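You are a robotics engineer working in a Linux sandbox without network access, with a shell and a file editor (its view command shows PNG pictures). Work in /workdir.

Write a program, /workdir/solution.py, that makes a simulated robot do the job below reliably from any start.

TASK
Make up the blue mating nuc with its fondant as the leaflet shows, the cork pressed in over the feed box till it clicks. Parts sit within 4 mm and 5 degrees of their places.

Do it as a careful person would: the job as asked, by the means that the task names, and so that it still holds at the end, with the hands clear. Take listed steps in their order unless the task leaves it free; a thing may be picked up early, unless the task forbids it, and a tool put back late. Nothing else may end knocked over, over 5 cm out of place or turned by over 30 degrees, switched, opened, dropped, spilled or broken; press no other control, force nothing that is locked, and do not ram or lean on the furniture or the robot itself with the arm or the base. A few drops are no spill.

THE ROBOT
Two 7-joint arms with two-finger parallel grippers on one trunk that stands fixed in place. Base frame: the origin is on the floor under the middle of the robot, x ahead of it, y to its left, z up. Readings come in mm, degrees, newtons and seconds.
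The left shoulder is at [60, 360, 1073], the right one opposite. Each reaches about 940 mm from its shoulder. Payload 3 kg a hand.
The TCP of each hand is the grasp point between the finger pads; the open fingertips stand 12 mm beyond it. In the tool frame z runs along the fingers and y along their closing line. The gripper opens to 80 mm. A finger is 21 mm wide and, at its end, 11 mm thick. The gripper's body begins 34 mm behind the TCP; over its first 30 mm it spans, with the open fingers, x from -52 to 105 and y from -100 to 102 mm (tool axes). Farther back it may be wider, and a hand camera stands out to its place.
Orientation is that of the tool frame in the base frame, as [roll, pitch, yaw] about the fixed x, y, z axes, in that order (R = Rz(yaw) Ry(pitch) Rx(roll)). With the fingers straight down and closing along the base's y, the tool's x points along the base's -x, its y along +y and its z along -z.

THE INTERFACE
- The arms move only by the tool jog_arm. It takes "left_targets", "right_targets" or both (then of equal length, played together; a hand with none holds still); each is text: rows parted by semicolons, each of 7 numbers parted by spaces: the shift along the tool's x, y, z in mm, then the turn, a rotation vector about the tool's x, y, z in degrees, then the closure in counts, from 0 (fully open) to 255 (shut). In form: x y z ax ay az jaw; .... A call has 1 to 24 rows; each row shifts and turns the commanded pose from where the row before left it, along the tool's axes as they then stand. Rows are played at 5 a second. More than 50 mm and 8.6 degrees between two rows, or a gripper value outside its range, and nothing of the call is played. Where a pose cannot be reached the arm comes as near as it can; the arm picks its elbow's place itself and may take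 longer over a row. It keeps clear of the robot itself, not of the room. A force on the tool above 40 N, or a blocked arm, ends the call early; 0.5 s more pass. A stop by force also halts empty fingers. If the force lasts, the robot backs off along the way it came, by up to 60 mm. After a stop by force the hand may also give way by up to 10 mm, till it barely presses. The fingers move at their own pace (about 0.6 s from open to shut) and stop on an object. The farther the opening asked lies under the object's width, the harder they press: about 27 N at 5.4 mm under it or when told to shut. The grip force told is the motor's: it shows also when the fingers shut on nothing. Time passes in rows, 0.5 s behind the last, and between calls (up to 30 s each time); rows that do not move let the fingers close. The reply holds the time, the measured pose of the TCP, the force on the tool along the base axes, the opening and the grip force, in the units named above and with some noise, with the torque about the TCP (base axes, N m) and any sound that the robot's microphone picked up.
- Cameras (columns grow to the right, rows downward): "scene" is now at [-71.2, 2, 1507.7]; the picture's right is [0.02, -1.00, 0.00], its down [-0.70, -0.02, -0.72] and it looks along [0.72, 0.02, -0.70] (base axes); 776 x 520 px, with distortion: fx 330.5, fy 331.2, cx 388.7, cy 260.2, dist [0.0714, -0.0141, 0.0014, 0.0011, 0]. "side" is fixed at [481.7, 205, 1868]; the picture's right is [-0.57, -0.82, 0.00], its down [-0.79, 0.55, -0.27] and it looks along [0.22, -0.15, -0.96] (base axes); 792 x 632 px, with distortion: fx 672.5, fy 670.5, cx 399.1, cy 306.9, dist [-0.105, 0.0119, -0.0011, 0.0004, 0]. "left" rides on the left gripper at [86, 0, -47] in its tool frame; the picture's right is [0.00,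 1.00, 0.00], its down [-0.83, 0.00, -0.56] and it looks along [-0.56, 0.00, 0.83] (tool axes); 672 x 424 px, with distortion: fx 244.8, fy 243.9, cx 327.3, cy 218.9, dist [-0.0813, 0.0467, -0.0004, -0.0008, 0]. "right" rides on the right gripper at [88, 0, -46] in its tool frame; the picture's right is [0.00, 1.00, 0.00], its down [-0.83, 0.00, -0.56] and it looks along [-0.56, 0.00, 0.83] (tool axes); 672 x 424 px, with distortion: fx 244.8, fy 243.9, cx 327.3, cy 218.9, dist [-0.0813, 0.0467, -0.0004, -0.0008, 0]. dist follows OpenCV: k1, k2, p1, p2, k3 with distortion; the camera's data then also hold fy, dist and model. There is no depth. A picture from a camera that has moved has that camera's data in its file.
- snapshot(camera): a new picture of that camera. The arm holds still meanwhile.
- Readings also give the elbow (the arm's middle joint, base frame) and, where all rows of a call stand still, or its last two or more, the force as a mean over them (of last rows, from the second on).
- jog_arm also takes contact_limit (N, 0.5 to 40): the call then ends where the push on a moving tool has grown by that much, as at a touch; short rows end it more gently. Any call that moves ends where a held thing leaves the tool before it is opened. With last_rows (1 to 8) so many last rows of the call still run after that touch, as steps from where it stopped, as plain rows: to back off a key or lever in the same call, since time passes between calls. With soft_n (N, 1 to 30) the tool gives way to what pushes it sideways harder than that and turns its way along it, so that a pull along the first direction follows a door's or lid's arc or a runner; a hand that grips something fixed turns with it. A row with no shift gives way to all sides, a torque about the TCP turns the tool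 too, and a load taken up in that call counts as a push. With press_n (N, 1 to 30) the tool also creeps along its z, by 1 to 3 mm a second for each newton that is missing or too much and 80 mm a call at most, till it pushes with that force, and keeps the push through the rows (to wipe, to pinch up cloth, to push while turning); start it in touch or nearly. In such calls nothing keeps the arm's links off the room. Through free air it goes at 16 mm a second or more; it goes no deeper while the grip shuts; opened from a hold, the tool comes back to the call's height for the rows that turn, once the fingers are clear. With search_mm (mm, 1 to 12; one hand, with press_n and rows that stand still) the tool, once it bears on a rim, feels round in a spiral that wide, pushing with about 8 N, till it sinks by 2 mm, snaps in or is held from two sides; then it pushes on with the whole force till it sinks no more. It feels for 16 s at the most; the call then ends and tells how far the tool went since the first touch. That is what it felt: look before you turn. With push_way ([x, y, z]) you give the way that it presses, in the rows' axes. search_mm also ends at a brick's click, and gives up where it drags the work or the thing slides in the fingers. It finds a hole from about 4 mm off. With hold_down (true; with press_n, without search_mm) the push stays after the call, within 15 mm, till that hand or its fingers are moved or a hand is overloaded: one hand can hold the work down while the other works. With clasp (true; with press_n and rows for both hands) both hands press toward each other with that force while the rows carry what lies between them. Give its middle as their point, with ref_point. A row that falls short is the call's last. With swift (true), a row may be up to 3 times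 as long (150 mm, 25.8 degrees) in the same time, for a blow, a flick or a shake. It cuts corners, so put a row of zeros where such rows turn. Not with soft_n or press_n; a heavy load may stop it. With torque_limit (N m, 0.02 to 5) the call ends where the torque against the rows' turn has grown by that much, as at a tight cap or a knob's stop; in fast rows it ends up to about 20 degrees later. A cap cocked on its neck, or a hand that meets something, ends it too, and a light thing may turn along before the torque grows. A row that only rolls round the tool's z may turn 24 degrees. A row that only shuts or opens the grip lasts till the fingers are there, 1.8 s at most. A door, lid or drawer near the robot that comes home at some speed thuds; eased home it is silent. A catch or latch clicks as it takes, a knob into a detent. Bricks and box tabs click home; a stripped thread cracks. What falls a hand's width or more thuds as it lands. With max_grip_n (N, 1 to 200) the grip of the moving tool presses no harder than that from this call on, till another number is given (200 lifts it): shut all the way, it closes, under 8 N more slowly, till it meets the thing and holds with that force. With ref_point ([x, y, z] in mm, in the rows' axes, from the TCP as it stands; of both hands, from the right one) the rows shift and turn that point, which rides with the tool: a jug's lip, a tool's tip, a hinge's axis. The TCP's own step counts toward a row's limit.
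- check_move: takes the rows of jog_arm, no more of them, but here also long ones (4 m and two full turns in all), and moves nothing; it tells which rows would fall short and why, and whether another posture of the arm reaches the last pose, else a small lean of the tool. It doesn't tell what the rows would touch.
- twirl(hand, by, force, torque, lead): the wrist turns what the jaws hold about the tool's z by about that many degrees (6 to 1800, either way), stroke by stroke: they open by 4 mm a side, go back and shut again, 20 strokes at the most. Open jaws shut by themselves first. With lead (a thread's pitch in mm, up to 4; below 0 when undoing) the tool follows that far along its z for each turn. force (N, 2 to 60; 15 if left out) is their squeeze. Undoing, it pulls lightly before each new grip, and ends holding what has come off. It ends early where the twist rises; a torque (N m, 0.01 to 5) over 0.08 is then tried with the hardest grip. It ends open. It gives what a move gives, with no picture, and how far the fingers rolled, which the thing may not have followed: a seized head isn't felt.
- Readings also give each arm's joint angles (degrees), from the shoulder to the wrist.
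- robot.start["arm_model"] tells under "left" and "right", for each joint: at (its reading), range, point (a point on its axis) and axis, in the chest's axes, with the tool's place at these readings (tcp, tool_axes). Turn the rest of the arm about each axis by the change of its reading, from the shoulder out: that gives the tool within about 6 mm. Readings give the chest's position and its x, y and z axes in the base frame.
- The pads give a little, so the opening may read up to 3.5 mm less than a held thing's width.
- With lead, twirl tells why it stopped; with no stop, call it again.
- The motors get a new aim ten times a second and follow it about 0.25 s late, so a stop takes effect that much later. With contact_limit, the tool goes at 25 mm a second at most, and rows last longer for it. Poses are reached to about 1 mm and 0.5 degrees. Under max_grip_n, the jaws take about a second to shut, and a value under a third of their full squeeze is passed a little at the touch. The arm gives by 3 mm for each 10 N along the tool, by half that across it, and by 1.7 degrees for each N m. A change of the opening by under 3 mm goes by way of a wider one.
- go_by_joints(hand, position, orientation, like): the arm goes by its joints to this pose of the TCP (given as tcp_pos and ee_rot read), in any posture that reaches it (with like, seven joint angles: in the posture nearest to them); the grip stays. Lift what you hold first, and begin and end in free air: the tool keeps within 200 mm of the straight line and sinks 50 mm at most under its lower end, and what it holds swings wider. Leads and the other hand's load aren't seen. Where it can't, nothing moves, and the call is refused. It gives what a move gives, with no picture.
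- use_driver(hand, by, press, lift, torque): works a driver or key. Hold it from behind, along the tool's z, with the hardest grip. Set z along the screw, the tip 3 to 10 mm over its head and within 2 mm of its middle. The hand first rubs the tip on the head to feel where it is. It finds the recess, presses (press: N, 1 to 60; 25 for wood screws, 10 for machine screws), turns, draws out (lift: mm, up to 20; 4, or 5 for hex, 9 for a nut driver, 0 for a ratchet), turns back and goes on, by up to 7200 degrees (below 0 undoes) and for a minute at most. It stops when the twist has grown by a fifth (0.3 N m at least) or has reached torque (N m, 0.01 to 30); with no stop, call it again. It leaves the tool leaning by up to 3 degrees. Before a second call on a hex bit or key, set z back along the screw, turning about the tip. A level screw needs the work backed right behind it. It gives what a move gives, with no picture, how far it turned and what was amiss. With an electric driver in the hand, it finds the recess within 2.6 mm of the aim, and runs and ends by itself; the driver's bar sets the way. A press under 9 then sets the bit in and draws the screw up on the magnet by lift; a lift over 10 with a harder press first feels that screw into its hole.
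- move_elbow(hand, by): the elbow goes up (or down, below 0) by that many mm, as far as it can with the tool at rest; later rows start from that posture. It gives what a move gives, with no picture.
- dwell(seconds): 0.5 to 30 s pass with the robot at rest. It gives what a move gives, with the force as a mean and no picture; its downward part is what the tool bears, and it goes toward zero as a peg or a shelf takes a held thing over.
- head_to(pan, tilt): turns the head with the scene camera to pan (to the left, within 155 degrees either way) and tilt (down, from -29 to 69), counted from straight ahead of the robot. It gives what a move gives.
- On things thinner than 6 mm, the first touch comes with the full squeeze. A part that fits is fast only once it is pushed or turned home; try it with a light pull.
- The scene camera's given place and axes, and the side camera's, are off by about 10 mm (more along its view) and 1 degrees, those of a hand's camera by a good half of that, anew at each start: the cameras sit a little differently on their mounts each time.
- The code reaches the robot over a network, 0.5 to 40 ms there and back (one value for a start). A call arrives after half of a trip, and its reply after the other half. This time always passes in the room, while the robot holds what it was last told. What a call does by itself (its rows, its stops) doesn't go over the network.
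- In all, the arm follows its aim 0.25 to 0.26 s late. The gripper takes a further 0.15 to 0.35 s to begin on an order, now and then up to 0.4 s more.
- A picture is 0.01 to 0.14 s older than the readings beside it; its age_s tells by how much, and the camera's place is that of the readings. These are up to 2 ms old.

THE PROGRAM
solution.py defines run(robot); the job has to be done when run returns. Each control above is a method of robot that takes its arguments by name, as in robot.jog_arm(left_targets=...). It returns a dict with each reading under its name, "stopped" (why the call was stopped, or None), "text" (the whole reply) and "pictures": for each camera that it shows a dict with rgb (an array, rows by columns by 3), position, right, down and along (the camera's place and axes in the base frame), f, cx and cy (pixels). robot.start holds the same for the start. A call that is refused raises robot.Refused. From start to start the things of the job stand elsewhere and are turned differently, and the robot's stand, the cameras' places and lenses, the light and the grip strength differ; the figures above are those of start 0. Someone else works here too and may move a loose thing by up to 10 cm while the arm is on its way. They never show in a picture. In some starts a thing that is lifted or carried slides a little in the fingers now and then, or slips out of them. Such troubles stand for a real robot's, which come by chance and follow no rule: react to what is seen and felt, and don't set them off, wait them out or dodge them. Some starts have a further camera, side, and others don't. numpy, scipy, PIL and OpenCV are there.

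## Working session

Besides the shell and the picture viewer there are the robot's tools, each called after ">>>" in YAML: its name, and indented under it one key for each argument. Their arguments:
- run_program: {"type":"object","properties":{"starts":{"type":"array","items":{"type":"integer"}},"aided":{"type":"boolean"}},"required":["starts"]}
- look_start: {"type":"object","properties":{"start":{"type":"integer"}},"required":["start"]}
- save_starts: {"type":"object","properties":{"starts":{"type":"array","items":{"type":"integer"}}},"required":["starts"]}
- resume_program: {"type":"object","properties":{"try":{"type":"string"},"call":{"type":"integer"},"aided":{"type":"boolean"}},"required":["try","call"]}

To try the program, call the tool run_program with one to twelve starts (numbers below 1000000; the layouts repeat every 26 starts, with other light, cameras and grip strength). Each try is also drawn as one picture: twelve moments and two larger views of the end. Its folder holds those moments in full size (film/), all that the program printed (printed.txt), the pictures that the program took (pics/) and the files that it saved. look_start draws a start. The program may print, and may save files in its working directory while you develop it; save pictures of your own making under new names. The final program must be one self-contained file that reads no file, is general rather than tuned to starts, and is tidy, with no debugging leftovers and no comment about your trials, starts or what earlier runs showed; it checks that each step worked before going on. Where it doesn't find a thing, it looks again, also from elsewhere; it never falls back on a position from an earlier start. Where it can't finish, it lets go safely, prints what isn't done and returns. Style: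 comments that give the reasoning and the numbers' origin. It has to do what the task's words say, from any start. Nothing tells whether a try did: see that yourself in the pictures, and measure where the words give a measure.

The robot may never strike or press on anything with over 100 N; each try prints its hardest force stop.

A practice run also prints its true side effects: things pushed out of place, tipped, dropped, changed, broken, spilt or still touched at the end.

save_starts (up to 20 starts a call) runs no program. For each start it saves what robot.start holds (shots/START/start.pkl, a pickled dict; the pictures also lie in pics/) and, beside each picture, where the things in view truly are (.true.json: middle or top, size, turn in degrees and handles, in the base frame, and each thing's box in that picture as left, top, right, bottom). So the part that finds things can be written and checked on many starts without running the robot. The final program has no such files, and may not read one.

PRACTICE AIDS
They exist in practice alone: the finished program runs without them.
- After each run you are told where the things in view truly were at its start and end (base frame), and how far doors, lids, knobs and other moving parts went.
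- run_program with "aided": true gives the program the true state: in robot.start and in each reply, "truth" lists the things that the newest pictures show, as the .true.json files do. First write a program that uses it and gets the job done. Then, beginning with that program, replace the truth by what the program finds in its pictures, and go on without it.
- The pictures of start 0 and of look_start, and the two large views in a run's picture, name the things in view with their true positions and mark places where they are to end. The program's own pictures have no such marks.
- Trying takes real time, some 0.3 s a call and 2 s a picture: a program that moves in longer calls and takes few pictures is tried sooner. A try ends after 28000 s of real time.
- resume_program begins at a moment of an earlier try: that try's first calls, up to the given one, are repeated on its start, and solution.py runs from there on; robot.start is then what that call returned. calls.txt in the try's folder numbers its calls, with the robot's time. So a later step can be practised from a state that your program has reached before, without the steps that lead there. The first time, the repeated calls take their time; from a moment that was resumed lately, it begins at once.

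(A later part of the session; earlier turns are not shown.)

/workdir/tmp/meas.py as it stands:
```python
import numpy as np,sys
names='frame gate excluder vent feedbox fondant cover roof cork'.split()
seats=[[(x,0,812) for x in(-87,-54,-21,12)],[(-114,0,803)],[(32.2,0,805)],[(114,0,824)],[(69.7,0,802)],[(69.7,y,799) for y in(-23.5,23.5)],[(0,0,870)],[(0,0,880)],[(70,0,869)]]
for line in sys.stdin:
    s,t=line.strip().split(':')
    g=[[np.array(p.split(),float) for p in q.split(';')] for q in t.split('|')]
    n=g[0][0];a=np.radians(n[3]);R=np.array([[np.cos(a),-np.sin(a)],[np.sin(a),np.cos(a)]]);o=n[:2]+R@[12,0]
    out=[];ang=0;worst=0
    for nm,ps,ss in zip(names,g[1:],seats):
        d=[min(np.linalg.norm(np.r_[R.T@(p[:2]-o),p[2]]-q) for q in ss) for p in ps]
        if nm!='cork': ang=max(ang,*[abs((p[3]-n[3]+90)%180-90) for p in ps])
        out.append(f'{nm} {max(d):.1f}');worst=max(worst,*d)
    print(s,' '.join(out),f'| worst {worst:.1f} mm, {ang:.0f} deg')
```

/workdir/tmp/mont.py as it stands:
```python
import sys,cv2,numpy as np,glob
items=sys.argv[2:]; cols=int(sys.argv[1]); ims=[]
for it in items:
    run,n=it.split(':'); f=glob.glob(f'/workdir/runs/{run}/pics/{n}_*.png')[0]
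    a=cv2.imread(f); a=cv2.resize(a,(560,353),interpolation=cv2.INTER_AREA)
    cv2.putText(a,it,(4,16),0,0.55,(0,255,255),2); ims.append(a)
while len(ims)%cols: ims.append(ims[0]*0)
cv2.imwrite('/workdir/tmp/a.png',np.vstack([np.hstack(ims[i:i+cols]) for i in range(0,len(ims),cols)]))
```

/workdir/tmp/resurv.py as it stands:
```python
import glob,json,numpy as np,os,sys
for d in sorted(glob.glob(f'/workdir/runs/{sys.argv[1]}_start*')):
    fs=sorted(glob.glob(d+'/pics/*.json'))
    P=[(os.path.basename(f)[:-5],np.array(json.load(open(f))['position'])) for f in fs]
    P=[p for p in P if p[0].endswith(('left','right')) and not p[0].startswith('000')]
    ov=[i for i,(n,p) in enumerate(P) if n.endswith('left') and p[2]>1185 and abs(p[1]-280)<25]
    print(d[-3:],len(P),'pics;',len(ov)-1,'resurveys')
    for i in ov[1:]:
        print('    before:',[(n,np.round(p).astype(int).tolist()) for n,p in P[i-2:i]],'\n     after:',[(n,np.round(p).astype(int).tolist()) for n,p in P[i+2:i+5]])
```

View /workdir/tmp/a.png

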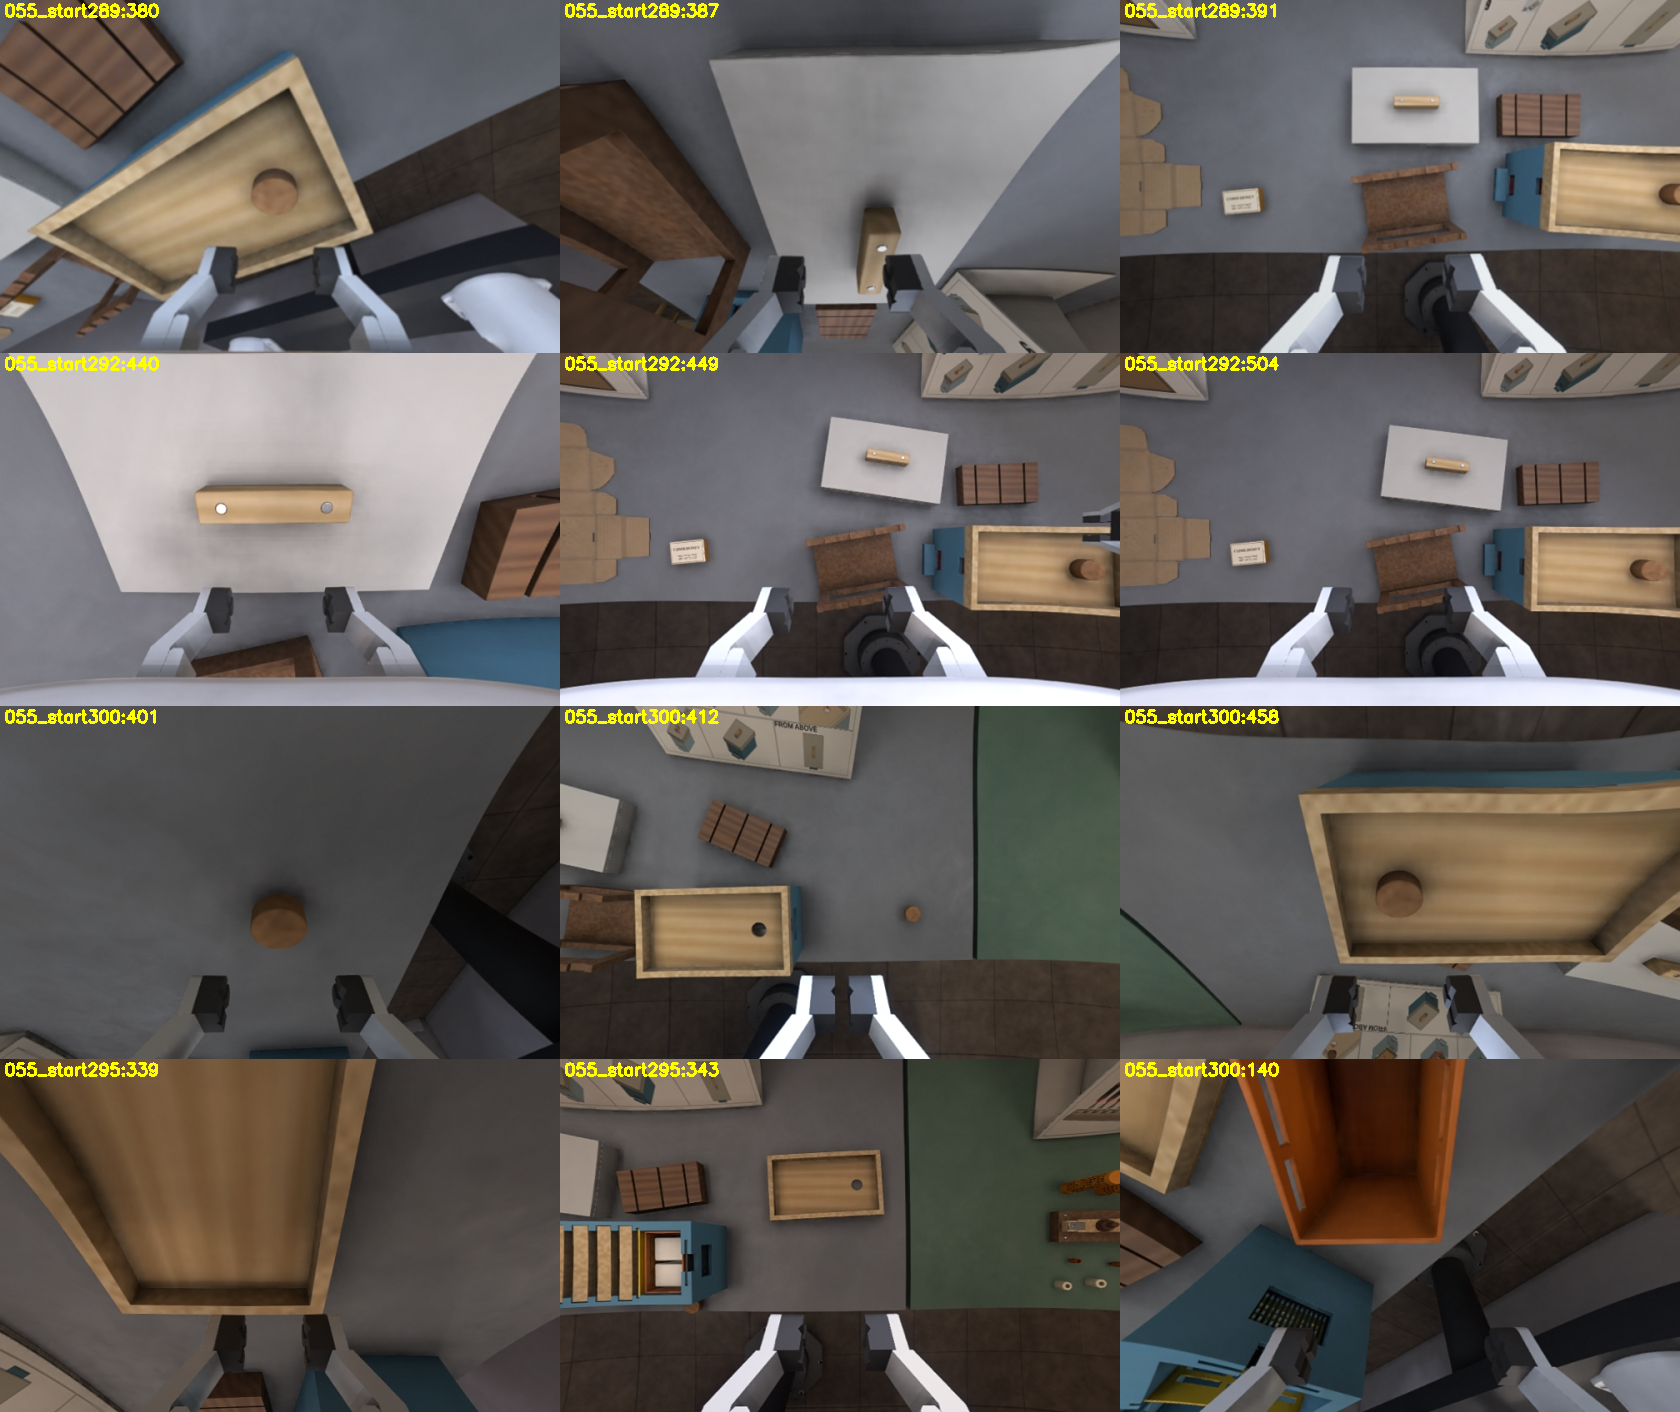

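>>> run_program:
  starts: [301,302,303,304,305,306,307,308,309,310,311,312]

```text
start 301: the program ran to its end; ended at 607 s after 378 calls; force stops 0; side effects: none; picture: runs/056_start301/film.png
truly, at the start (base frame, mm): mating nuc middle [646.0, 91.0, 800.0], turned -88.0 degrees; comb frame middle [647.0, 462.0, 811.0], turned -96.0 degrees; comb frame middle [642.0, 417.0, 811.0], turned -96.0 degrees; comb frame middle [637.0, 372.0, 811.0], turned -96.0 degrees; comb frame middle [632.0, 327.0, 811.0], turned -96.0 degrees; entrance gate middle [821.0, 130.0, 801.0], turned -83.0 degrees; queen excluder middle [827.0, 75.0, 799.0], turned -83.0 degrees; vent screen middle [834.0, 20.0, 780.0], turned -83.0 degrees; feed box middle [617.0, -117.0, 790.0], turned -95.0 degrees; fondant block middle [590.0, -209.0, 783.0], turned -178.0 degrees; fondant block middle [668.0, -282.0, 783.0], turned 179.0 degrees; inner cover middle [820.0, -218.0, 750.0], turned -105.0 degrees; nuc roof middle [841.0, 370.0, 769.0], turned -87.0 degrees; cork middle [598.0, -327.0, 750.0], turned 167.0 degrees; frame stand middle [640.0, 394.0, 796.0], turned -96.0 degrees
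truly, at the end (base frame, mm): mating nuc middle [647.0, 89.0, 800.0], turned -88.0 degrees; comb frame middle [647.0, 98.0, 812.0], turned 92.0 degrees; comb frame middle [645.0, 132.0, 812.0], turned -88.0 degrees; comb frame middle [646.0, 164.0, 812.0], turned -88.0 degrees; comb frame middle [648.0, 66.0, 812.0], turned 92.0 degrees; entrance gate middle [644.0, 192.0, 803.0], turned -88.0 degrees; queen excluder middle [648.0, 45.0, 805.0], turned -88.0 degrees; vent screen middle [651.0, -36.0, 824.0], turned -88.0 degrees; feed box middle [648.0, 8.0, 802.0], turned 92.0 degrees; fondant block middle [672.0, 10.0, 799.0], turned 92.0 degrees; fondant block middle [627.0, 7.0, 799.0], turned -88.0 degrees; inner cover middle [647.0, 78.0, 870.0], turned -88.0 degrees; nuc roof middle [647.0, 77.0, 880.0], turned -88.0 degrees; cork middle [649.0, 8.0, 869.0], turned 63.0 degrees; comb honey pack middle [655.0, 770.0, 749.0], turned -85.0 degrees; frame stand middle [640.0, 394.0, 796.0], turned -96.0 degrees
The nuc is made up.

start 302: the program ran to its end; ended at 654 s after 396 calls; force stops 0; side effects: none; picture: runs/056_start302/film.png
truly, at the start (base frame, mm): mating nuc middle [649.0, 66.0, 800.0], turned -89.0 degrees; comb frame middle [657.0, 423.0, 811.0], turned -88.0 degrees; comb frame middle [659.0, 378.0, 811.0], turned -88.0 degrees; comb frame middle [660.0, 333.0, 811.0], turned -88.0 degrees; comb frame middle [662.0, 288.0, 811.0], turned -88.0 degrees; entrance gate middle [827.0, 95.0, 801.0], turned -86.0 degrees; queen excluder middle [831.0, 40.0, 799.0], turned -86.0 degrees; vent screen middle [835.0, -16.0, 780.0], turned -86.0 degrees; feed box middle [597.0, -184.0, 790.0], turned -97.0 degrees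; fondant block middle [599.0, -287.0, 783.0], turned -41.0 degrees; fondant block middle [705.0, -183.0, 783.0], turned 64.0 degrees; inner cover middle [839.0, -257.0, 750.0], turned -87.0 degrees; nuc roof middle [838.0, 291.0, 769.0], turned -88.0 degrees; cork middle [719.0, -338.0, 750.0], turned -145.0 degrees; frame stand middle [660.0, 356.0, 796.0], turned -88.0 degrees
truly, at the end (base frame, mm): mating nuc middle [649.0, 66.0, 800.0], turned -89.0 degrees; comb frame middle [649.0, 75.0, 812.0], turned 90.0 degrees; comb frame middle [648.0, 140.0, 812.0], turned -89.0 degrees; comb frame middle [648.0, 108.0, 812.0], turned -89.0 degrees; comb frame middle [649.0, 42.0, 812.0], turned 91.0 degrees; entrance gate middle [647.0, 168.0, 803.0], turned -89.0 degrees; queen excluder middle [650.0, 22.0, 805.0], turned 91.0 degrees; vent screen middle [651.0, -61.0, 824.0], turned 91.0 degrees; feed box middle [650.0, -15.0, 802.0], turned 90.0 degrees; fondant block middle [626.0, -16.0, 799.0], turned 91.0 degrees; fondant block middle [674.0, -14.0, 799.0], turned 91.0 degrees; inner cover middle [649.0, 54.0, 870.0], turned -90.0 degrees; nuc roof middle [650.0, 53.0, 880.0], turned -89.0 degrees; cork middle [650.0, -16.0, 869.0], turned 96.0 degrees; comb honey pack middle [655.0, 720.0, 749.0], turned -85.0 degrees; brown gift box right inner wall middle [690.0, 853.0, 741.0], turned to -0.0 degrees (shut 90.0, open 0.0)
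truly, parts that move: brown gift box right inner wall turns from 90 (shut) to 0 (open) degrees: -0 at the start, -0 to -0 on the way, -0 at the end
The nuc is made up.

start 303: the program ran to its end; ended at 637 s after 385 calls; force stops 0; side effects: none; picture: runs/056_start303/film.png
truly, at the start (base frame, mm): mating nuc middle [628.0, 28.0, 800.0], turned -80.0 degrees; comb frame middle [643.0, 379.0, 811.0], turned -96.0 degrees; comb frame middle [638.0, 334.0, 811.0], turned -96.0 degrees; comb frame middle [633.0, 290.0, 811.0], turned -96.0 degrees; comb frame middle [628.0, 245.0, 811.0], turned -96.0 degrees; entrance gate middle [811.0, 70.0, 801.0], turned -101.0 degrees; queen excluder middle [800.0, 16.0, 799.0], turned -101.0 degrees; vent screen middle [789.0, -38.0, 780.0], turned -101.0 degrees; feed box middle [665.0, -197.0, 790.0], turned -100.0 degrees; fondant block middle [693.0, -308.0, 783.0], turned -101.0 degrees; fondant block middle [783.0, -420.0, 783.0], turned 169.0 degrees; inner cover middle [836.0, -222.0, 750.0], turned -88.0 degrees; nuc roof middle [826.0, 274.0, 769.0], turned -94.0 degrees; cork middle [686.0, -428.0, 750.0], turned 38.0 degrees; frame stand middle [635.0, 312.0, 796.0], turned -96.0 degrees; slotted block middle [800.0, 14.0, 753.0], turned -101.0 degrees
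truly, at the end (base frame, mm): mating nuc middle [628.0, 28.0, 800.0], turned -80.0 degrees; comb frame middle [615.0, 101.0, 812.0], turned 100.0 degrees; comb frame middle [621.0, 69.0, 812.0], turned 100.0 degrees; comb frame middle [633.0, 4.0, 812.0], turned -80.0 degrees; comb frame middle [627.0, 37.0, 812.0], turned 100.0 degrees; entrance gate middle [610.0, 128.0, 803.0], turned 100.0 degrees; queen excluder middle [635.0, -16.0, 805.0], turned 101.0 degrees; vent screen middle [650.0, -96.0, 824.0], turned 100.0 degrees; feed box middle [642.0, -51.0, 802.0], turned -79.0 degrees; fondant block middle [619.0, -56.0, 799.0], turned -80.0 degrees; fondant block middle [666.0, -47.0, 799.0], turned -80.0 degrees; inner cover middle [630.0, 15.0, 870.0], turned -80.0 degrees; nuc roof middle [631.0, 15.0, 880.0], turned -80.0 degrees; cork middle [642.0, -54.0, 869.0], turned 88.0 degrees; comb honey pack middle [655.0, 720.0, 749.0], turned -85.0 degrees; brown gift box right inner wall middle [690.0, 853.0, 741.0], turned to -0.0 degrees (shut 90.0, open 0.0)
truly, parts that move: brown gift box right inner wall turns from 90 (shut) to 0 (open) degrees: -0 at the start, -0 to -0 on the way, -0 at the end
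The nuc is made up.

start 304: the program ran to its end; ended at 802 s after 488 calls; force stops 0; side effects: none; picture: runs/056_start304/film.png
truly, at the start (base frame, mm): mating nuc middle [660.0, 33.0, 800.0], turned -87.0 degrees; comb frame middle [644.0, 365.0, 811.0], turned -95.0 degrees; comb frame middle [640.0, 320.0, 811.0], turned -95.0 degrees; comb frame middle [635.0, 275.0, 811.0], turned -95.0 degrees; comb frame middle [631.0, 230.0, 811.0], turned -95.0 degrees; entrance gate middle [887.0, 91.0, 801.0], turned -109.0 degrees; queen excluder middle [869.0, 39.0, 799.0], turned -109.0 degrees; vent screen middle [851.0, -14.0, 780.0], turned -109.0 degrees; feed box middle [674.0, -185.0, 790.0], turned -94.0 degrees; fondant block middle [649.0, -272.0, 783.0], turned -177.0 degrees; fondant block middle [657.0, -445.0, 783.0], turned 55.0 degrees; inner cover middle [849.0, -235.0, 750.0], turned -79.0 degrees; nuc roof middle [848.0, 291.0, 769.0], turned -94.0 degrees; cork middle [639.0, -342.0, 750.0], turned -177.0 degrees; frame stand middle [637.0, 298.0, 796.0], turned -95.0 degrees; slotted block middle [869.0, 37.0, 753.0], turned -109.0 degrees
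truly, at the end (base frame, mm): mating nuc middle [661.0, 32.0, 800.0], turned -87.0 degrees; comb frame middle [657.0, 107.0, 812.0], turned 93.0 degrees; comb frame middle [663.0, 8.0, 812.0], turned -87.0 degrees; comb frame middle [658.0, 74.0, 812.0], turned -87.0 degrees; comb frame middle [661.0, 41.0, 812.0], turned -87.0 degrees; entrance gate middle [655.0, 134.0, 803.0], turned -87.0 degrees; queen excluder middle [663.0, -12.0, 805.0], turned -87.0 degrees; vent screen middle [668.0, -94.0, 824.0], turned -87.0 degrees; feed box middle [664.0, -49.0, 802.0], turned -87.0 degrees; fondant block middle [689.0, -47.0, 799.0], turned -87.0 degrees; fondant block middle [642.0, -50.0, 799.0], turned 93.0 degrees; inner cover middle [661.0, 21.0, 870.0], turned -87.0 degrees; nuc roof middle [661.0, 20.0, 880.0], turned -87.0 degrees; cork middle [665.0, -49.0, 869.0], turned 164.0 degrees; comb honey pack middle [655.0, 720.0, 749.0], turned -85.0 degrees; brown gift box right inner wall middle [690.0, 853.0, 741.0], turned to -0.0 degrees (shut 90.0, open 0.0)
truly, parts that move: brown gift box right inner wall turns from 90 (shut) to 0 (open) degrees: -0 at the start, -0 to -0 on the way, -0 at the end
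The nuc is made up.

start 305: the program ran to its end; ended at 718 s after 451 calls; force stops 0; side effects: none; picture: runs/056_start305/film.png
truly, at the start (base frame, mm): mating nuc middle [661.0, 53.0, 800.0], turned -88.0 degrees; comb frame middle [650.0, 416.0, 811.0], turned -100.0 degrees; comb frame middle [643.0, 372.0, 811.0], turned -100.0 degrees; comb frame middle [635.0, 328.0, 811.0], turned -100.0 degrees; comb frame middle [627.0, 283.0, 811.0], turned -100.0 degrees; entrance gate middle [819.0, 60.0, 801.0], turned -89.0 degrees; queen excluder middle [821.0, 5.0, 799.0], turned -89.0 degrees; vent screen middle [822.0, -51.0, 780.0], turned -89.0 degrees; feed box middle [615.0, -162.0, 790.0], turned -104.0 degrees; fondant block middle [661.0, -257.0, 783.0], turned 14.0 degrees; fondant block middle [675.0, -383.0, 783.0], turned -28.0 degrees; inner cover middle [823.0, -273.0, 750.0], turned -92.0 degrees; nuc roof middle [844.0, 259.0, 769.0], turned -88.0 degrees; cork middle [597.0, -352.0, 750.0], turned 78.0 degrees; frame stand middle [639.0, 350.0, 796.0], turned -100.0 degrees; slotted block middle [821.0, 3.0, 753.0], turned -89.0 degrees
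truly, at the end (base frame, mm): mating nuc middle [660.0, 53.0, 800.0], turned -87.0 degrees; comb frame middle [657.0, 128.0, 812.0], turned 93.0 degrees; comb frame middle [658.0, 94.0, 812.0], turned 93.0 degrees; comb frame middle [661.0, 62.0, 812.0], turned 93.0 degrees; comb frame middle [662.0, 29.0, 812.0], turned 93.0 degrees; entrance gate middle [654.0, 155.0, 803.0], turned 93.0 degrees; queen excluder middle [662.0, 9.0, 805.0], turned -87.0 degrees; vent screen middle [667.0, -74.0, 824.0], turned 93.0 degrees; feed box middle [665.0, -30.0, 802.0], turned -87.0 degrees; fondant block middle [641.0, -30.0, 799.0], turned 93.0 degrees; fondant block middle [688.0, -27.0, 799.0], turned 93.0 degrees; inner cover middle [660.0, 41.0, 870.0], turned -87.0 degrees; nuc roof middle [659.0, 40.0, 880.0], turned -87.0 degrees; cork middle [663.0, -29.0, 869.0], turned -60.0 degrees; comb honey pack middle [655.0, 720.0, 749.0], turned -85.0 degrees; brown gift box right inner wall middle [690.0, 853.0, 741.0], turned to -0.0 degrees (shut 90.0, open 0.0)
truly, parts that move: brown gift box right inner wall turns from 90 (shut) to 0 (open) degrees: -0 at the start, -0 to -0 on the way, -0 at the end
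The nuc is made up. The cork may sit more than 4 mm or 5 degrees from its place.

start 306: the program ran to its end; ended at 607 s after 369 calls; force stops 0; side effects: none; picture: runs/056_start306/film.png
truly, at the start (base frame, mm): mating nuc middle [658.0, 20.0, 800.0], turned -89.0 degrees; comb frame middle [644.0, 341.0, 811.0], turned -83.0 degrees; comb frame middle [649.0, 296.0, 811.0], turned -83.0 degrees; comb frame middle [654.0, 251.0, 811.0], turned -83.0 degrees; comb frame middle [659.0, 207.0, 811.0], turned -83.0 degrees; entrance gate middle [803.0, 81.0, 801.0], turned -64.0 degrees; queen excluder middle [827.0, 31.0, 799.0], turned -64.0 degrees; vent screen middle [852.0, -19.0, 780.0], turned -64.0 degrees; feed box middle [610.0, -238.0, 790.0], turned -4.0 degrees; fondant block middle [600.0, -361.0, 783.0], turned 169.0 degrees; fondant block middle [737.0, -235.0, 783.0], turned 15.0 degrees; inner cover middle [875.0, -222.0, 750.0], turned -81.0 degrees; nuc roof middle [849.0, 328.0, 769.0], turned -88.0 degrees; cork middle [718.0, -422.0, 750.0], turned 120.0 degrees; frame stand middle [652.0, 274.0, 796.0], turned -83.0 degrees; slotted block middle [828.0, 30.0, 753.0], turned -64.0 degrees
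truly, at the end (base frame, mm): mating nuc middle [658.0, 19.0, 800.0], turned -89.0 degrees; comb frame middle [656.0, 94.0, 812.0], turned 91.0 degrees; comb frame middle [658.0, 28.0, 812.0], turned 90.0 degrees; comb frame middle [658.0, -5.0, 812.0], turned 91.0 degrees; comb frame middle [658.0, 61.0, 812.0], turned -90.0 degrees; entrance gate middle [656.0, 121.0, 803.0], turned -89.0 degrees; queen excluder middle [659.0, -25.0, 805.0], turned -89.0 degrees; vent screen middle [659.0, -107.0, 824.0], turned 91.0 degrees; feed box middle [660.0, -63.0, 802.0], turned 91.0 degrees; fondant block middle [682.0, -61.0, 799.0], turned -90.0 degrees; fondant block middle [636.0, -62.0, 799.0], turned 90.0 degrees; inner cover middle [659.0, 6.0, 870.0], turned -89.0 degrees; nuc roof middle [659.0, 7.0, 880.0], turned -89.0 degrees; cork middle [660.0, -64.0, 869.0], turned 21.0 degrees; comb honey pack middle [655.0, 720.0, 749.0], turned -85.0 degrees; brown gift box right inner wall middle [690.0, 853.0, 741.0], turned to -0.0 degrees (shut 90.0, open 0.0)
truly, parts that move: brown gift box right inner wall turns from 90 (shut) to 0 (open) degrees: -0 at the start, -0 to -0 on the way, -0 at the end
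The nuc is made up.

start 307: the program ran to its end; ended at 553 s after 334 calls; force stops 0; side effects: none; picture: runs/056_start307/film.png
truly, at the start (base frame, mm): mating nuc middle [650.0, 62.0, 800.0], turned -94.0 degrees; comb frame middle [629.0, 421.0, 811.0], turned -76.0 degrees; comb frame middle [640.0, 378.0, 811.0], turned -76.0 degrees; comb frame middle [650.0, 334.0, 811.0], turned -76.0 degrees; comb frame middle [661.0, 290.0, 811.0], turned -76.0 degrees; entrance gate middle [816.0, 77.0, 801.0], turned -67.0 degrees; queen excluder middle [837.0, 26.0, 799.0], turned -67.0 degrees; vent screen middle [859.0, -25.0, 780.0], turned -67.0 degrees; feed box middle [619.0, -175.0, 790.0], turned -167.0 degrees; fondant block middle [735.0, -422.0, 783.0], turned 165.0 degrees; fondant block middle [716.0, -215.0, 783.0], turned -114.0 degrees; inner cover middle [832.0, -234.0, 750.0], turned -90.0 degrees; nuc roof middle [839.0, 292.0, 769.0], turned -90.0 degrees; cork middle [606.0, -307.0, 750.0], turned 24.0 degrees; frame stand middle [645.0, 356.0, 796.0], turned -76.0 degrees; slotted block middle [838.0, 24.0, 753.0], turned -67.0 degrees
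truly, at the end (base frame, mm): mating nuc middle [650.0, 62.0, 800.0], turned -94.0 degrees; comb frame middle [653.0, 104.0, 812.0], turned -95.0 degrees; comb frame middle [656.0, 136.0, 812.0], turned -94.0 degrees; comb frame middle [651.0, 70.0, 812.0], turned -94.0 degrees; comb frame middle [648.0, 37.0, 812.0], turned -94.0 degrees; entrance gate middle [659.0, 163.0, 803.0], turned -94.0 degrees; queen excluder middle [647.0, 17.0, 805.0], turned 86.0 degrees; vent screen middle [640.0, -64.0, 824.0], turned -94.0 degrees; feed box middle [645.0, -20.0, 802.0], turned -95.0 degrees; fondant block middle [620.0, -17.0, 799.0], turned -95.0 degrees; fondant block middle [668.0, -21.0, 799.0], turned -95.0 degrees; inner cover middle [650.0, 50.0, 870.0], turned -95.0 degrees; nuc roof middle [649.0, 49.0, 880.0], turned -95.0 degrees; cork middle [644.0, -20.0, 869.0], turned -171.0 degrees; comb honey pack middle [655.0, 720.0, 749.0], turned -85.0 degrees; brown gift box right inner wall middle [690.0, 853.0, 741.0], turned to -0.0 degrees (shut 90.0, open 0.0)
truly, parts that move: brown gift box right inner wall turns from 90 (shut) to 0 (open) degrees: -0 at the start, -0 to -0 on the way, -0 at the end
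The nuc is made up.

start 308: the program ran to its end; ended at 769 s after 460 calls; force stops 0; side effects: none; picture: runs/056_start308/film.png
truly, at the start (base frame, mm): mating nuc middle [639.0, 161.0, 800.0], turned -97.0 degrees; comb frame middle [673.0, 514.0, 811.0], turned -88.0 degrees; comb frame middle [674.0, 469.0, 811.0], turned -88.0 degrees; comb frame middle [675.0, 424.0, 811.0], turned -88.0 degrees; comb frame middle [677.0, 379.0, 811.0], turned -88.0 degrees; entrance gate middle [811.0, 160.0, 801.0], turned -94.0 degrees; queen excluder middle [807.0, 105.0, 799.0], turned -94.0 degrees; vent screen middle [804.0, 50.0, 780.0], turned -94.0 degrees; feed box middle [634.0, -72.0, 790.0], turned -95.0 degrees; fondant block middle [704.0, -302.0, 783.0], turned 12.0 degrees; fondant block middle [594.0, -155.0, 783.0], turned -96.0 degrees; inner cover middle [845.0, -149.0, 750.0], turned 98.0 degrees; nuc roof middle [949.0, 472.0, 769.0], turned 107.0 degrees; cork middle [609.0, -240.0, 750.0], turned 51.0 degrees; frame stand middle [675.0, 446.0, 796.0], turned -88.0 degrees
truly, at the end (base frame, mm): mating nuc middle [639.0, 161.0, 800.0], turned -97.0 degrees; comb frame middle [640.0, 170.0, 812.0], turned -97.0 degrees; comb frame middle [636.0, 137.0, 812.0], turned -97.0 degrees; comb frame middle [644.0, 202.0, 812.0], turned -96.0 degrees; comb frame middle [647.0, 236.0, 812.0], turned -97.0 degrees; entrance gate middle [651.0, 262.0, 803.0], turned -97.0 degrees; queen excluder middle [634.0, 118.0, 805.0], turned -97.0 degrees; vent screen middle [624.0, 36.0, 824.0], turned 83.0 degrees; feed box middle [630.0, 80.0, 802.0], turned 84.0 degrees; fondant block middle [606.0, 83.0, 799.0], turned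 83.0 degrees; fondant block middle [653.0, 76.0, 799.0], turned -97.0 degrees; inner cover middle [637.0, 149.0, 870.0], turned -97.0 degrees; nuc roof middle [637.0, 149.0, 880.0], turned 83.0 degrees; cork middle [629.0, 79.0, 869.0], turned 34.0 degrees; comb honey pack middle [655.0, 820.0, 749.0], turned -85.0 degrees; frame stand middle [675.0, 446.0, 796.0], turned -88.0 degrees
The nuc is made up.

start 309: the program ran to its end; ended at 585 s after 352 calls; force stops 0; side effects: none; picture: runs/056_start309/film.png
truly, at the start (base frame, mm): mating nuc middle [645.0, -32.0, 800.0], turned -92.0 degrees; comb frame middle [651.0, 291.0, 811.0], turned -86.0 degrees; comb frame middle [654.0, 246.0, 811.0], turned -86.0 degrees; comb frame middle [658.0, 202.0, 811.0], turned -86.0 degrees; comb frame middle [661.0, 157.0, 811.0], turned -86.0 degrees; entrance gate middle [841.0, -1.0, 801.0], turned -104.0 degrees; queen excluder middle [828.0, -54.0, 799.0], turned -104.0 degrees; vent screen middle [815.0, -108.0, 780.0], turned -104.0 degrees; feed box middle [616.0, -255.0, 790.0], turned 25.0 degrees; fondant block middle [728.0, -304.0, 783.0], turned 29.0 degrees; fondant block middle [611.0, -384.0, 783.0], turned -44.0 degrees; inner cover middle [852.0, -376.0, 750.0], turned 92.0 degrees; nuc roof middle [845.0, 216.0, 769.0], turned -83.0 degrees; cork middle [723.0, -519.0, 750.0], turned -19.0 degrees; frame stand middle [656.0, 224.0, 796.0], turned -86.0 degrees; slotted block middle [828.0, -56.0, 753.0], turned -104.0 degrees
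truly, at the end (base frame, mm): mating nuc middle [646.0, -32.0, 800.0], turned -92.0 degrees; comb frame middle [645.0, -23.0, 812.0], turned -92.0 degrees; comb frame middle [644.0, -57.0, 812.0], turned -92.0 degrees; comb frame middle [648.0, 42.0, 812.0], turned 88.0 degrees; comb frame middle [647.0, 9.0, 812.0], turned -92.0 degrees; entrance gate middle [649.0, 69.0, 803.0], turned -92.0 degrees; queen excluder middle [645.0, -76.0, 805.0], turned -92.0 degrees; vent screen middle [642.0, -158.0, 824.0], turned 88.0 degrees; feed box middle [643.0, -115.0, 802.0], turned 88.0 degrees; fondant block middle [618.0, -112.0, 799.0], turned 88.0 degrees; fondant block middle [667.0, -114.0, 799.0], turned 87.0 degrees; inner cover middle [645.0, -45.0, 870.0], turned -92.0 degrees; nuc roof middle [645.0, -44.0, 880.0], turned -92.0 degrees; cork middle [642.0, -115.0, 869.0], turned -71.0 degrees; comb honey pack middle [655.0, 620.0, 749.0], turned -85.0 degrees; brown gift box right inner wall middle [690.0, 753.0, 741.0], turned to -0.0 degrees (shut 90.0, open 0.0)
truly, parts that move: brown gift box right inner wall turns from 90 (shut) to 0 (open) degrees: -0 at the start, -0 to -0 on the way, -0 at the end
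The nuc is made up.

start 310: the program ran to its end; ended at 613 s after 362 calls; force stops 0; side effects: none; picture: runs/056_start310/film.png
truly, at the start (base frame, mm): mating nuc middle [625.0, 152.0, 800.0], turned -91.0 degrees; comb frame middle [634.0, 500.0, 811.0], turned -79.0 degrees; comb frame middle [642.0, 455.0, 811.0], turned -79.0 degrees; comb frame middle [651.0, 411.0, 811.0], turned -79.0 degrees; comb frame middle [660.0, 367.0, 811.0], turned -79.0 degrees; entrance gate middle [801.0, 144.0, 801.0], turned -93.0 degrees; queen excluder middle [798.0, 89.0, 799.0], turned -93.0 degrees; vent screen middle [795.0, 34.0, 780.0], turned -93.0 degrees; feed box middle [654.0, -56.0, 790.0], turned -81.0 degrees; fondant block middle [592.0, -172.0, 783.0], turned 40.0 degrees; fondant block middle [684.0, -154.0, 783.0], turned 18.0 degrees; inner cover middle [840.0, -176.0, 750.0], turned 71.0 degrees; nuc roof middle [868.0, 328.0, 769.0], turned -87.0 degrees; cork middle [670.0, -226.0, 750.0], turned -2.0 degrees; frame stand middle [647.0, 433.0, 796.0], turned -79.0 degrees; slotted block middle [798.0, 87.0, 753.0], turned -93.0 degrees
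truly, at the end (base frame, mm): mating nuc middle [625.0, 152.0, 800.0], turned -91.0 degrees; comb frame middle [625.0, 127.0, 812.0], turned 89.0 degrees; comb frame middle [625.0, 161.0, 812.0], turned 89.0 degrees; comb frame middle [626.0, 194.0, 812.0], turned 89.0 degrees; comb frame middle [625.0, 227.0, 812.0], turned -91.0 degrees; entrance gate middle [626.0, 254.0, 803.0], turned -90.0 degrees; queen excluder middle [625.0, 107.0, 805.0], turned -91.0 degrees; vent screen middle [623.0, 26.0, 824.0], turned 89.0 degrees; feed box middle [624.0, 69.0, 802.0], turned -91.0 degrees; fondant block middle [600.0, 71.0, 799.0], turned 90.0 degrees; fondant block middle [648.0, 70.0, 799.0], turned 90.0 degrees; inner cover middle [625.0, 139.0, 870.0], turned -91.0 degrees; nuc roof middle [624.0, 138.0, 880.0], turned -91.0 degrees; cork middle [623.0, 69.0, 869.0], turned -93.0 degrees; comb honey pack middle [655.0, 820.0, 749.0], turned -85.0 degrees; frame stand middle [647.0, 433.0, 796.0], turned -79.0 degrees
The nuc is made up.

start 311: the program ran to its end; ended at 589 s after 366 calls; force stops 0; side effects: none; picture: runs/056_start311/film.png
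truly, at the start (base frame, mm): mating nuc middle [632.0, 57.0, 800.0], turned -87.0 degrees; comb frame middle [625.0, 411.0, 811.0], turned -93.0 degrees; comb frame middle [623.0, 366.0, 811.0], turned -93.0 degrees; comb frame middle [620.0, 321.0, 811.0], turned -93.0 degrees; comb frame middle [618.0, 277.0, 811.0], turned -93.0 degrees; entrance gate middle [828.0, 93.0, 801.0], turned -68.0 degrees; queen excluder middle [848.0, 42.0, 799.0], turned -68.0 degrees; vent screen middle [869.0, -10.0, 780.0], turned -68.0 degrees; feed box middle [677.0, -416.0, 790.0], turned -145.0 degrees; fondant block middle [600.0, -279.0, 783.0], turned -34.0 degrees; fondant block middle [686.0, -263.0, 783.0], turned 89.0 degrees; inner cover middle [843.0, -214.0, 750.0], turned -82.0 degrees; nuc roof middle [820.0, 314.0, 769.0], turned -90.0 degrees; cork middle [686.0, -150.0, 750.0], turned -13.0 degrees; frame stand middle [622.0, 344.0, 796.0], turned -93.0 degrees
truly, at the end (base frame, mm): mating nuc middle [632.0, 57.0, 800.0], turned -87.0 degrees; comb frame middle [630.0, 99.0, 812.0], turned -87.0 degrees; comb frame middle [627.0, 132.0, 812.0], turned -86.0 degrees; comb frame middle [633.0, 66.0, 812.0], turned 93.0 degrees; comb frame middle [633.0, 32.0, 812.0], turned 93.0 degrees; entrance gate middle [626.0, 159.0, 803.0], turned -87.0 degrees; queen excluder middle [634.0, 13.0, 805.0], turned 94.0 degrees; vent screen middle [640.0, -68.0, 824.0], turned -87.0 degrees; feed box middle [638.0, -25.0, 802.0], turned -86.0 degrees; fondant block middle [660.0, -22.0, 799.0], turned 94.0 degrees; fondant block middle [614.0, -26.0, 799.0], turned 93.0 degrees; inner cover middle [632.0, 45.0, 870.0], turned -87.0 degrees; nuc roof middle [633.0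, 45.0, 880.0], turned -86.0 degrees; cork middle [636.0, -25.0, 869.0], turned -140.0 degrees; comb honey pack middle [655.0, 720.0, 749.0], turned -85.0 degrees; brown gift box right inner wall middle [690.0, 853.0, 741.0], turned to -0.0 degrees (shut 90.0, open 0.0)
truly, parts that move: brown gift box right inner wall turns from 90 (shut) to 0 (open) degrees: -0 at the start, -0 to -0 on the way, -0 at the end
The nuc is made up.

start 312: the program ran to its end; ended at 676 s after 425 calls; force stops 0; side effects: none; picture: runs/056_start312/film.png
truly, at the start (base frame, mm): mating nuc middle [648.0, 25.0, 800.0], turned -92.0 degrees; comb frame middle [653.0, 388.0, 811.0], turned -87.0 degrees; comb frame middle [655.0, 343.0, 811.0], turned -87.0 degrees; comb frame middle [657.0, 298.0, 811.0], turned -87.0 degrees; comb frame middle [660.0, 253.0, 811.0], turned -87.0 degrees; entrance gate middle [815.0, 87.0, 801.0], turned -80.0 degrees; queen excluder middle [825.0, 33.0, 799.0], turned -80.0 degrees; vent screen middle [834.0, -22.0, 780.0], turned -80.0 degrees; feed box middle [609.0, -191.0, 790.0], turned -92.0 degrees; fondant block middle [618.0, -368.0, 783.0], turned -164.0 degrees; fondant block middle [645.0, -286.0, 783.0], turned -120.0 degrees; inner cover middle [868.0, -251.0, 750.0], turned 96.0 degrees; nuc roof middle [858.0, 320.0, 769.0], turned 87.0 degrees; cork middle [703.0, -150.0, 750.0], turned -82.0 degrees; frame stand middle [656.0, 320.0, 796.0], turned -87.0 degrees
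truly, at the end (base frame, mm): mating nuc middle [649.0, 25.0, 800.0], turned -92.0 degrees; comb frame middle [652.0, 101.0, 812.0], turned -92.0 degrees; comb frame middle [650.0, 67.0, 812.0], turned 88.0 degrees; comb frame middle [649.0, 1.0, 812.0], turned 88.0 degrees; comb frame middle [650.0, 34.0, 812.0], turned 88.0 degrees; entrance gate middle [652.0, 127.0, 803.0], turned 88.0 degrees; queen excluder middle [648.0, -20.0, 805.0], turned 88.0 degrees; vent screen middle [646.0, -101.0, 824.0], turned -92.0 degrees; feed box middle [648.0, -56.0, 802.0], turned 88.0 degrees; fondant block middle [671.0, -56.0, 799.0], turned -92.0 degrees; fondant block middle [624.0, -55.0, 799.0], turned -92.0 degrees; inner cover middle [649.0, 12.0, 870.0], turned -92.0 degrees; nuc roof middle [648.0, 13.0, 880.0], turned 89.0 degrees; cork middle [647.0, -57.0, 869.0], turned -112.0 degrees; comb honey pack middle [655.0, 720.0, 749.0], turned -85.0 degrees; brown gift box right inner wall middle [690.0, 853.0, 741.0], turned to -0.0 degrees (shut 90.0, open 0.0)
truly, parts that move: brown gift box right inner wall turns from 90 (shut) to 0 (open) degrees: -0 at the start, -0 to -0 on the way, -0 at the end
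The nuc is made up.
```

```bash
cd /workdir && python3 tmp/meas.py <<'EOF'
301:647 89 800 -88|647 98 812 92;645 132 812 -88;646 164 812 -88;648 66 812 92|644 192 803 -88|648 45 805 -88|651 -36 824 -88|648 8 802 92|672 10 799 92;627 7 799 -88|647 78 870 -88|647 77 880 -88|649 8 869 0
302:649 66 800 -89|649 75 812 90;648 140 812 -89;648 108 812 -89;649 42 812 91|647 168 803 -89|650 22 805 91|651 -61 824 91|650 -15 802 90|626 -16 799 91;674 -14 799 91|649 54 870 -90|650 53 880 -89|650 -16 869 0
303:628 28 800 -80|615 101 812 100;621 69 812 100;633 4 812 -80;627 37 812 100|610 128 803 100|635 -16 805 101|650 -96 824 100|642 -51 802 -79|619 -56 799 -80;666 -47 799 -80|630 15 870 -80|631 15 880 -80|642 -54 869 0
304:661 32 800 -87|657 107 812 93;663 8 812 -87;658 74 812 -87;661 41 812 -87|655 134 803 -87|663 -12 805 -87|668 -94 824 -87|664 -49 802 -87|689 -47 799 -87;642 -50 799 93|661 21 870 -87|661 20 880 -87|665 -49 869 0
305:660 53 800 -87|657 128 812 93;658 94 812 93;661 62 812 93;662 29 812 93|654 155 803 93|662 9 805 -87|667 -74 824 93|665 -30 802 -87|641 -30 799 93;688 -27 799 93|660 41 870 -87|659 40 880 -87|663 -29 869 0
306:658 19 800 -89|656 94 812 91;658 28 812 90;658 -5 812 91;658 61 812 -90|656 121 803 -89|659 -25 805 -89|659 -107 824 91|660 -63 802 91|682 -61 799 -90;636 -62 799 90|659 6 870 -89|659 7 880 -89|660 -64 869 0
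307:650 62 800 -94|653 104 812 -95;656 136 812 -94;651 70 812 -94;648 37 812 -94|659 163 803 -94|647 17 805 86|640 -64 824 -94|645 -20 802 -95|620 -17 799 -95;668 -21 799 -95|650 50 870 -95|649 49 880 -95|644 -20 869 0
308:639 161 800 -97|640 170 812 -97;636 137 812 -97;644 202 812 -96;647 236 812 -97|651 262 803 -97|634 118 805 -97|624 36 824 83|630 80 802 84|606 83 799 83;653 76 799 -97|637 149 870 -97|637 149 880 83|629 79 869 0
309:646 -32 800 -92|645 -23 812 -92;644 -57 812 -92;648 42 812 88;647 9 812 -92|649 69 803 -92|645 -76 805 -92|642 -158 824 88|643 -115 802 88|618 -112 799 88;667 -114 799 87|645 -45 870 -92|645 -44 880 -92|642 -115 869 0
310:625 152 800 -91|625 127 812 89;625 161 812 89;626 194 812 89;625 227 812 -91|626 254 803 -90|625 107 805 -91|623 26 824 89|624 69 802 -91|600 71 799 90;648 70 799 90|625 139 870 -91|624 138 880 -91|623 69 869 0
311:632 57 800 -87|630 99 812 -87;627 132 812 -86;633 66 812 93;633 32 812 93|626 159 803 -87|634 13 805 94|640 -68 824 -87|638 -25 802 -86|660 -22 799 94;614 -26 799 93|632 45 870 -87|633 45 880 -86|636 -25 869 0
312:649 25 800 -92|652 101 812 -92;650 67 812 88;649 1 812 88;650 34 812 88|652 127 803 88|648 -20 805 88|646 -101 824 -92|648 -56 802 88|671 -56 799 -92;624 -55 799 -92|649 12 870 -92|648 13 880 89|647 -57 869 0
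EOF
python3 tmp/resurv.py 056 | sed "s/[(')]//g; s/, /,/g"
```

```text
301 frame 1.6 gate 1.2 excluder 0.6 vent 1.0 feedbox 2.0 fondant 2.3 cover 1.1 roof 0.4 cork 1.3 | worst 2.3 mm, 0 deg
302 frame 1.0 gate 0.2 excluder 0.3 vent 1.0 feedbox 0.8 fondant 1.3 cover 0.2 roof 1.3 cork 0.4 | worst 1.3 mm, 1 deg
303 frame 0.9 gate 0.5 excluder 0.8 vent 0.1 feedbox 1.5 fondant 1.5 cover 1.2 roof 1.5 cork 1.3 | worst 1.5 mm, 1 deg
304 frame 0.8 gate 0.7 excluder 0.3 vent 0.4 feedbox 1.4 fondant 1.4 cover 1.2 roof 0.6 cork 0.9 | worst 1.4 mm, 0 deg
305 frame 1.5 gate 0.7 excluder 0.3 vent 1.2 feedbox 1.6 fondant 0.4 cover 0.6 roof 1.9 cork 1.3 | worst 1.9 mm, 0 deg
306 frame 0.7 gate 0.2 excluder 0.3 vent 1.2 feedbox 0.7 fondant 1.6 cover 1.3 roof 0.8 cork 1.2 | worst 1.6 mm, 1 deg
307 frame 1.1 gate 2.0 excluder 0.9 vent 1.2 feedbox 0.9 fondant 1.2 cover 0.8 roof 1.0 cork 0.3 | worst 2.0 mm, 1 deg
308 frame 1.3 gate 0.5 excluder 1.0 vent 0.4 feedbox 1.0 fondant 1.2 cover 0.5 roof 0.5 cork 0.6 | worst 1.3 mm, 1 deg
309 frame 1.5 gate 1.1 excluder 0.6 vent 0.4 feedbox 1.4 fondant 1.9 cover 1.2 roof 0.6 cork 1.5 | worst 1.9 mm, 1 deg
310 frame 1.3 gate 0.8 excluder 1.1 vent 0.2 feedbox 1.4 fondant 0.9 cover 1.0 roof 2.2 cork 1.2 | worst 2.2 mm, 1 deg
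311 frame 1.5 gate 0.7 excluder 0.3 vent 1.6 feedbox 1.8 fondant 1.4 cover 0.6 roof 0.4 cork 0.3 | worst 1.8 mm, 1 deg
312 frame 1.1 gate 0.6 excluder 1.0 vent 1.4 feedbox 2.0 fondant 2.0 cover 1.1 roof 0.6 cork 0.9 | worst 2.0 mm, 1 deg
301 104 pics; 1 resurveys
    before: [363_right,[521,-284,984],365_right,[524,-284,851]] 
     after: [373_right,[714,-454,985],375_right,[715,-456,854],382_right,[564,6,954]]
302 122 pics; 2 resurveys
    before: [364_left,[835,377,1013],366_left,[835,376,882]] 
     after: [377_left,[688,52,1041],379_left,[649,132,1041],381_left,[570,53,1041]]
    before: [388_left,[941,350,1032],390_left,[941,350,900]] 
     after: [406_left,[688,53,1041],408_left,[650,132,1042],410_left,[570,52,1042]]
303 104 pics; 0 resurveys
304 132 pics; 2 resurveys
    before: [350_left,[560,373,1032],352_left,[560,374,948]] 
     after: [368_left,[703,172,1040],370_left,[663,258,1041],372_left,[584,176,1041]]
    before: [435_right,[585,-278,984],438_right,[584,-277,853]] 
     after: [450_right,[678,-343,1042],452_right,[640,-423,1042],455_right,[561,-344,1042]]
305 120 pics; 1 resurveys
    before: [144_right,[698,-184,1036],147_right,[700,-183,926]] 
     after: [154_right,[608,-250,1035],156_right,[606,-251,925],164_right,[613,-114,1019]]
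306 102 pics; 0 resurveys
307 98 pics; 0 resurveys
308 140 pics; 4 resurveys
    before: [378_left,[950,529,1039],380_left,[950,529,909]] 
     after: [396_left,[679,148,1040],398_left,[640,225,1041],400_left,[561,147,1041]]
    before: [407_left,[968,426,1032],409_left,[966,427,900]] 
     after: [423_left,[677,147,1041],425_left,[639,226,1041],427_left,[559,148,1040]]
    before: [434_left,[934,447,1027],436_left,[932,446,894]] 
     after: [452_left,[676,147,1041],454_left,[638,226,1040],456_left,[559,148,1041]]
    before: [462_left,[841,510,1009],464_left,[840,511,877]] 
     after: [478_left,[909,432,1041],480_left,[816,502,1041],482_left,[738,415,1040]]
309 100 pics; 0 resurveys
310 104 pics; 1 resurveys
    before: [315_right,[731,-272,956],318_right,[734,-276,845]] 
     after: [334_right,[896,-314,963],336_right,[895,-316,852],343_right,[560,97,948]]
311 100 pics; 0 resurveys
312 108 pics; 0 resurveys
```

```bash
cd /workdir && ls runs/056_start304/pics/3[5-9]*.png runs/056_start304/pics/4[3-6]*.png runs/056_start308/pics/4[6-9]*.png | xargs -n1 basename | cut -c1-5 | tr '\n' ' '; python3 tmp/mont.py 3 056_start304:352 056_start304:368 056_start304:372 056_start304:438 056_start304:450 056_start304:455 056_start308:464 056_start308:478 056_start308:482
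```

```text
350_l 352_l 362_l 364_r 368_l 370_l 372_l 375_l 377_l 384_l 385_r 432_r 433_l 435_r 438_r 444_l 447_r 450_r 452_r 455_r 457_r 459_r 466_r 467_l 460_r 462_l 464_l 473_l 475_r 478_l 480_l 482_l 485_l 487_l 494_l 495_r 
```

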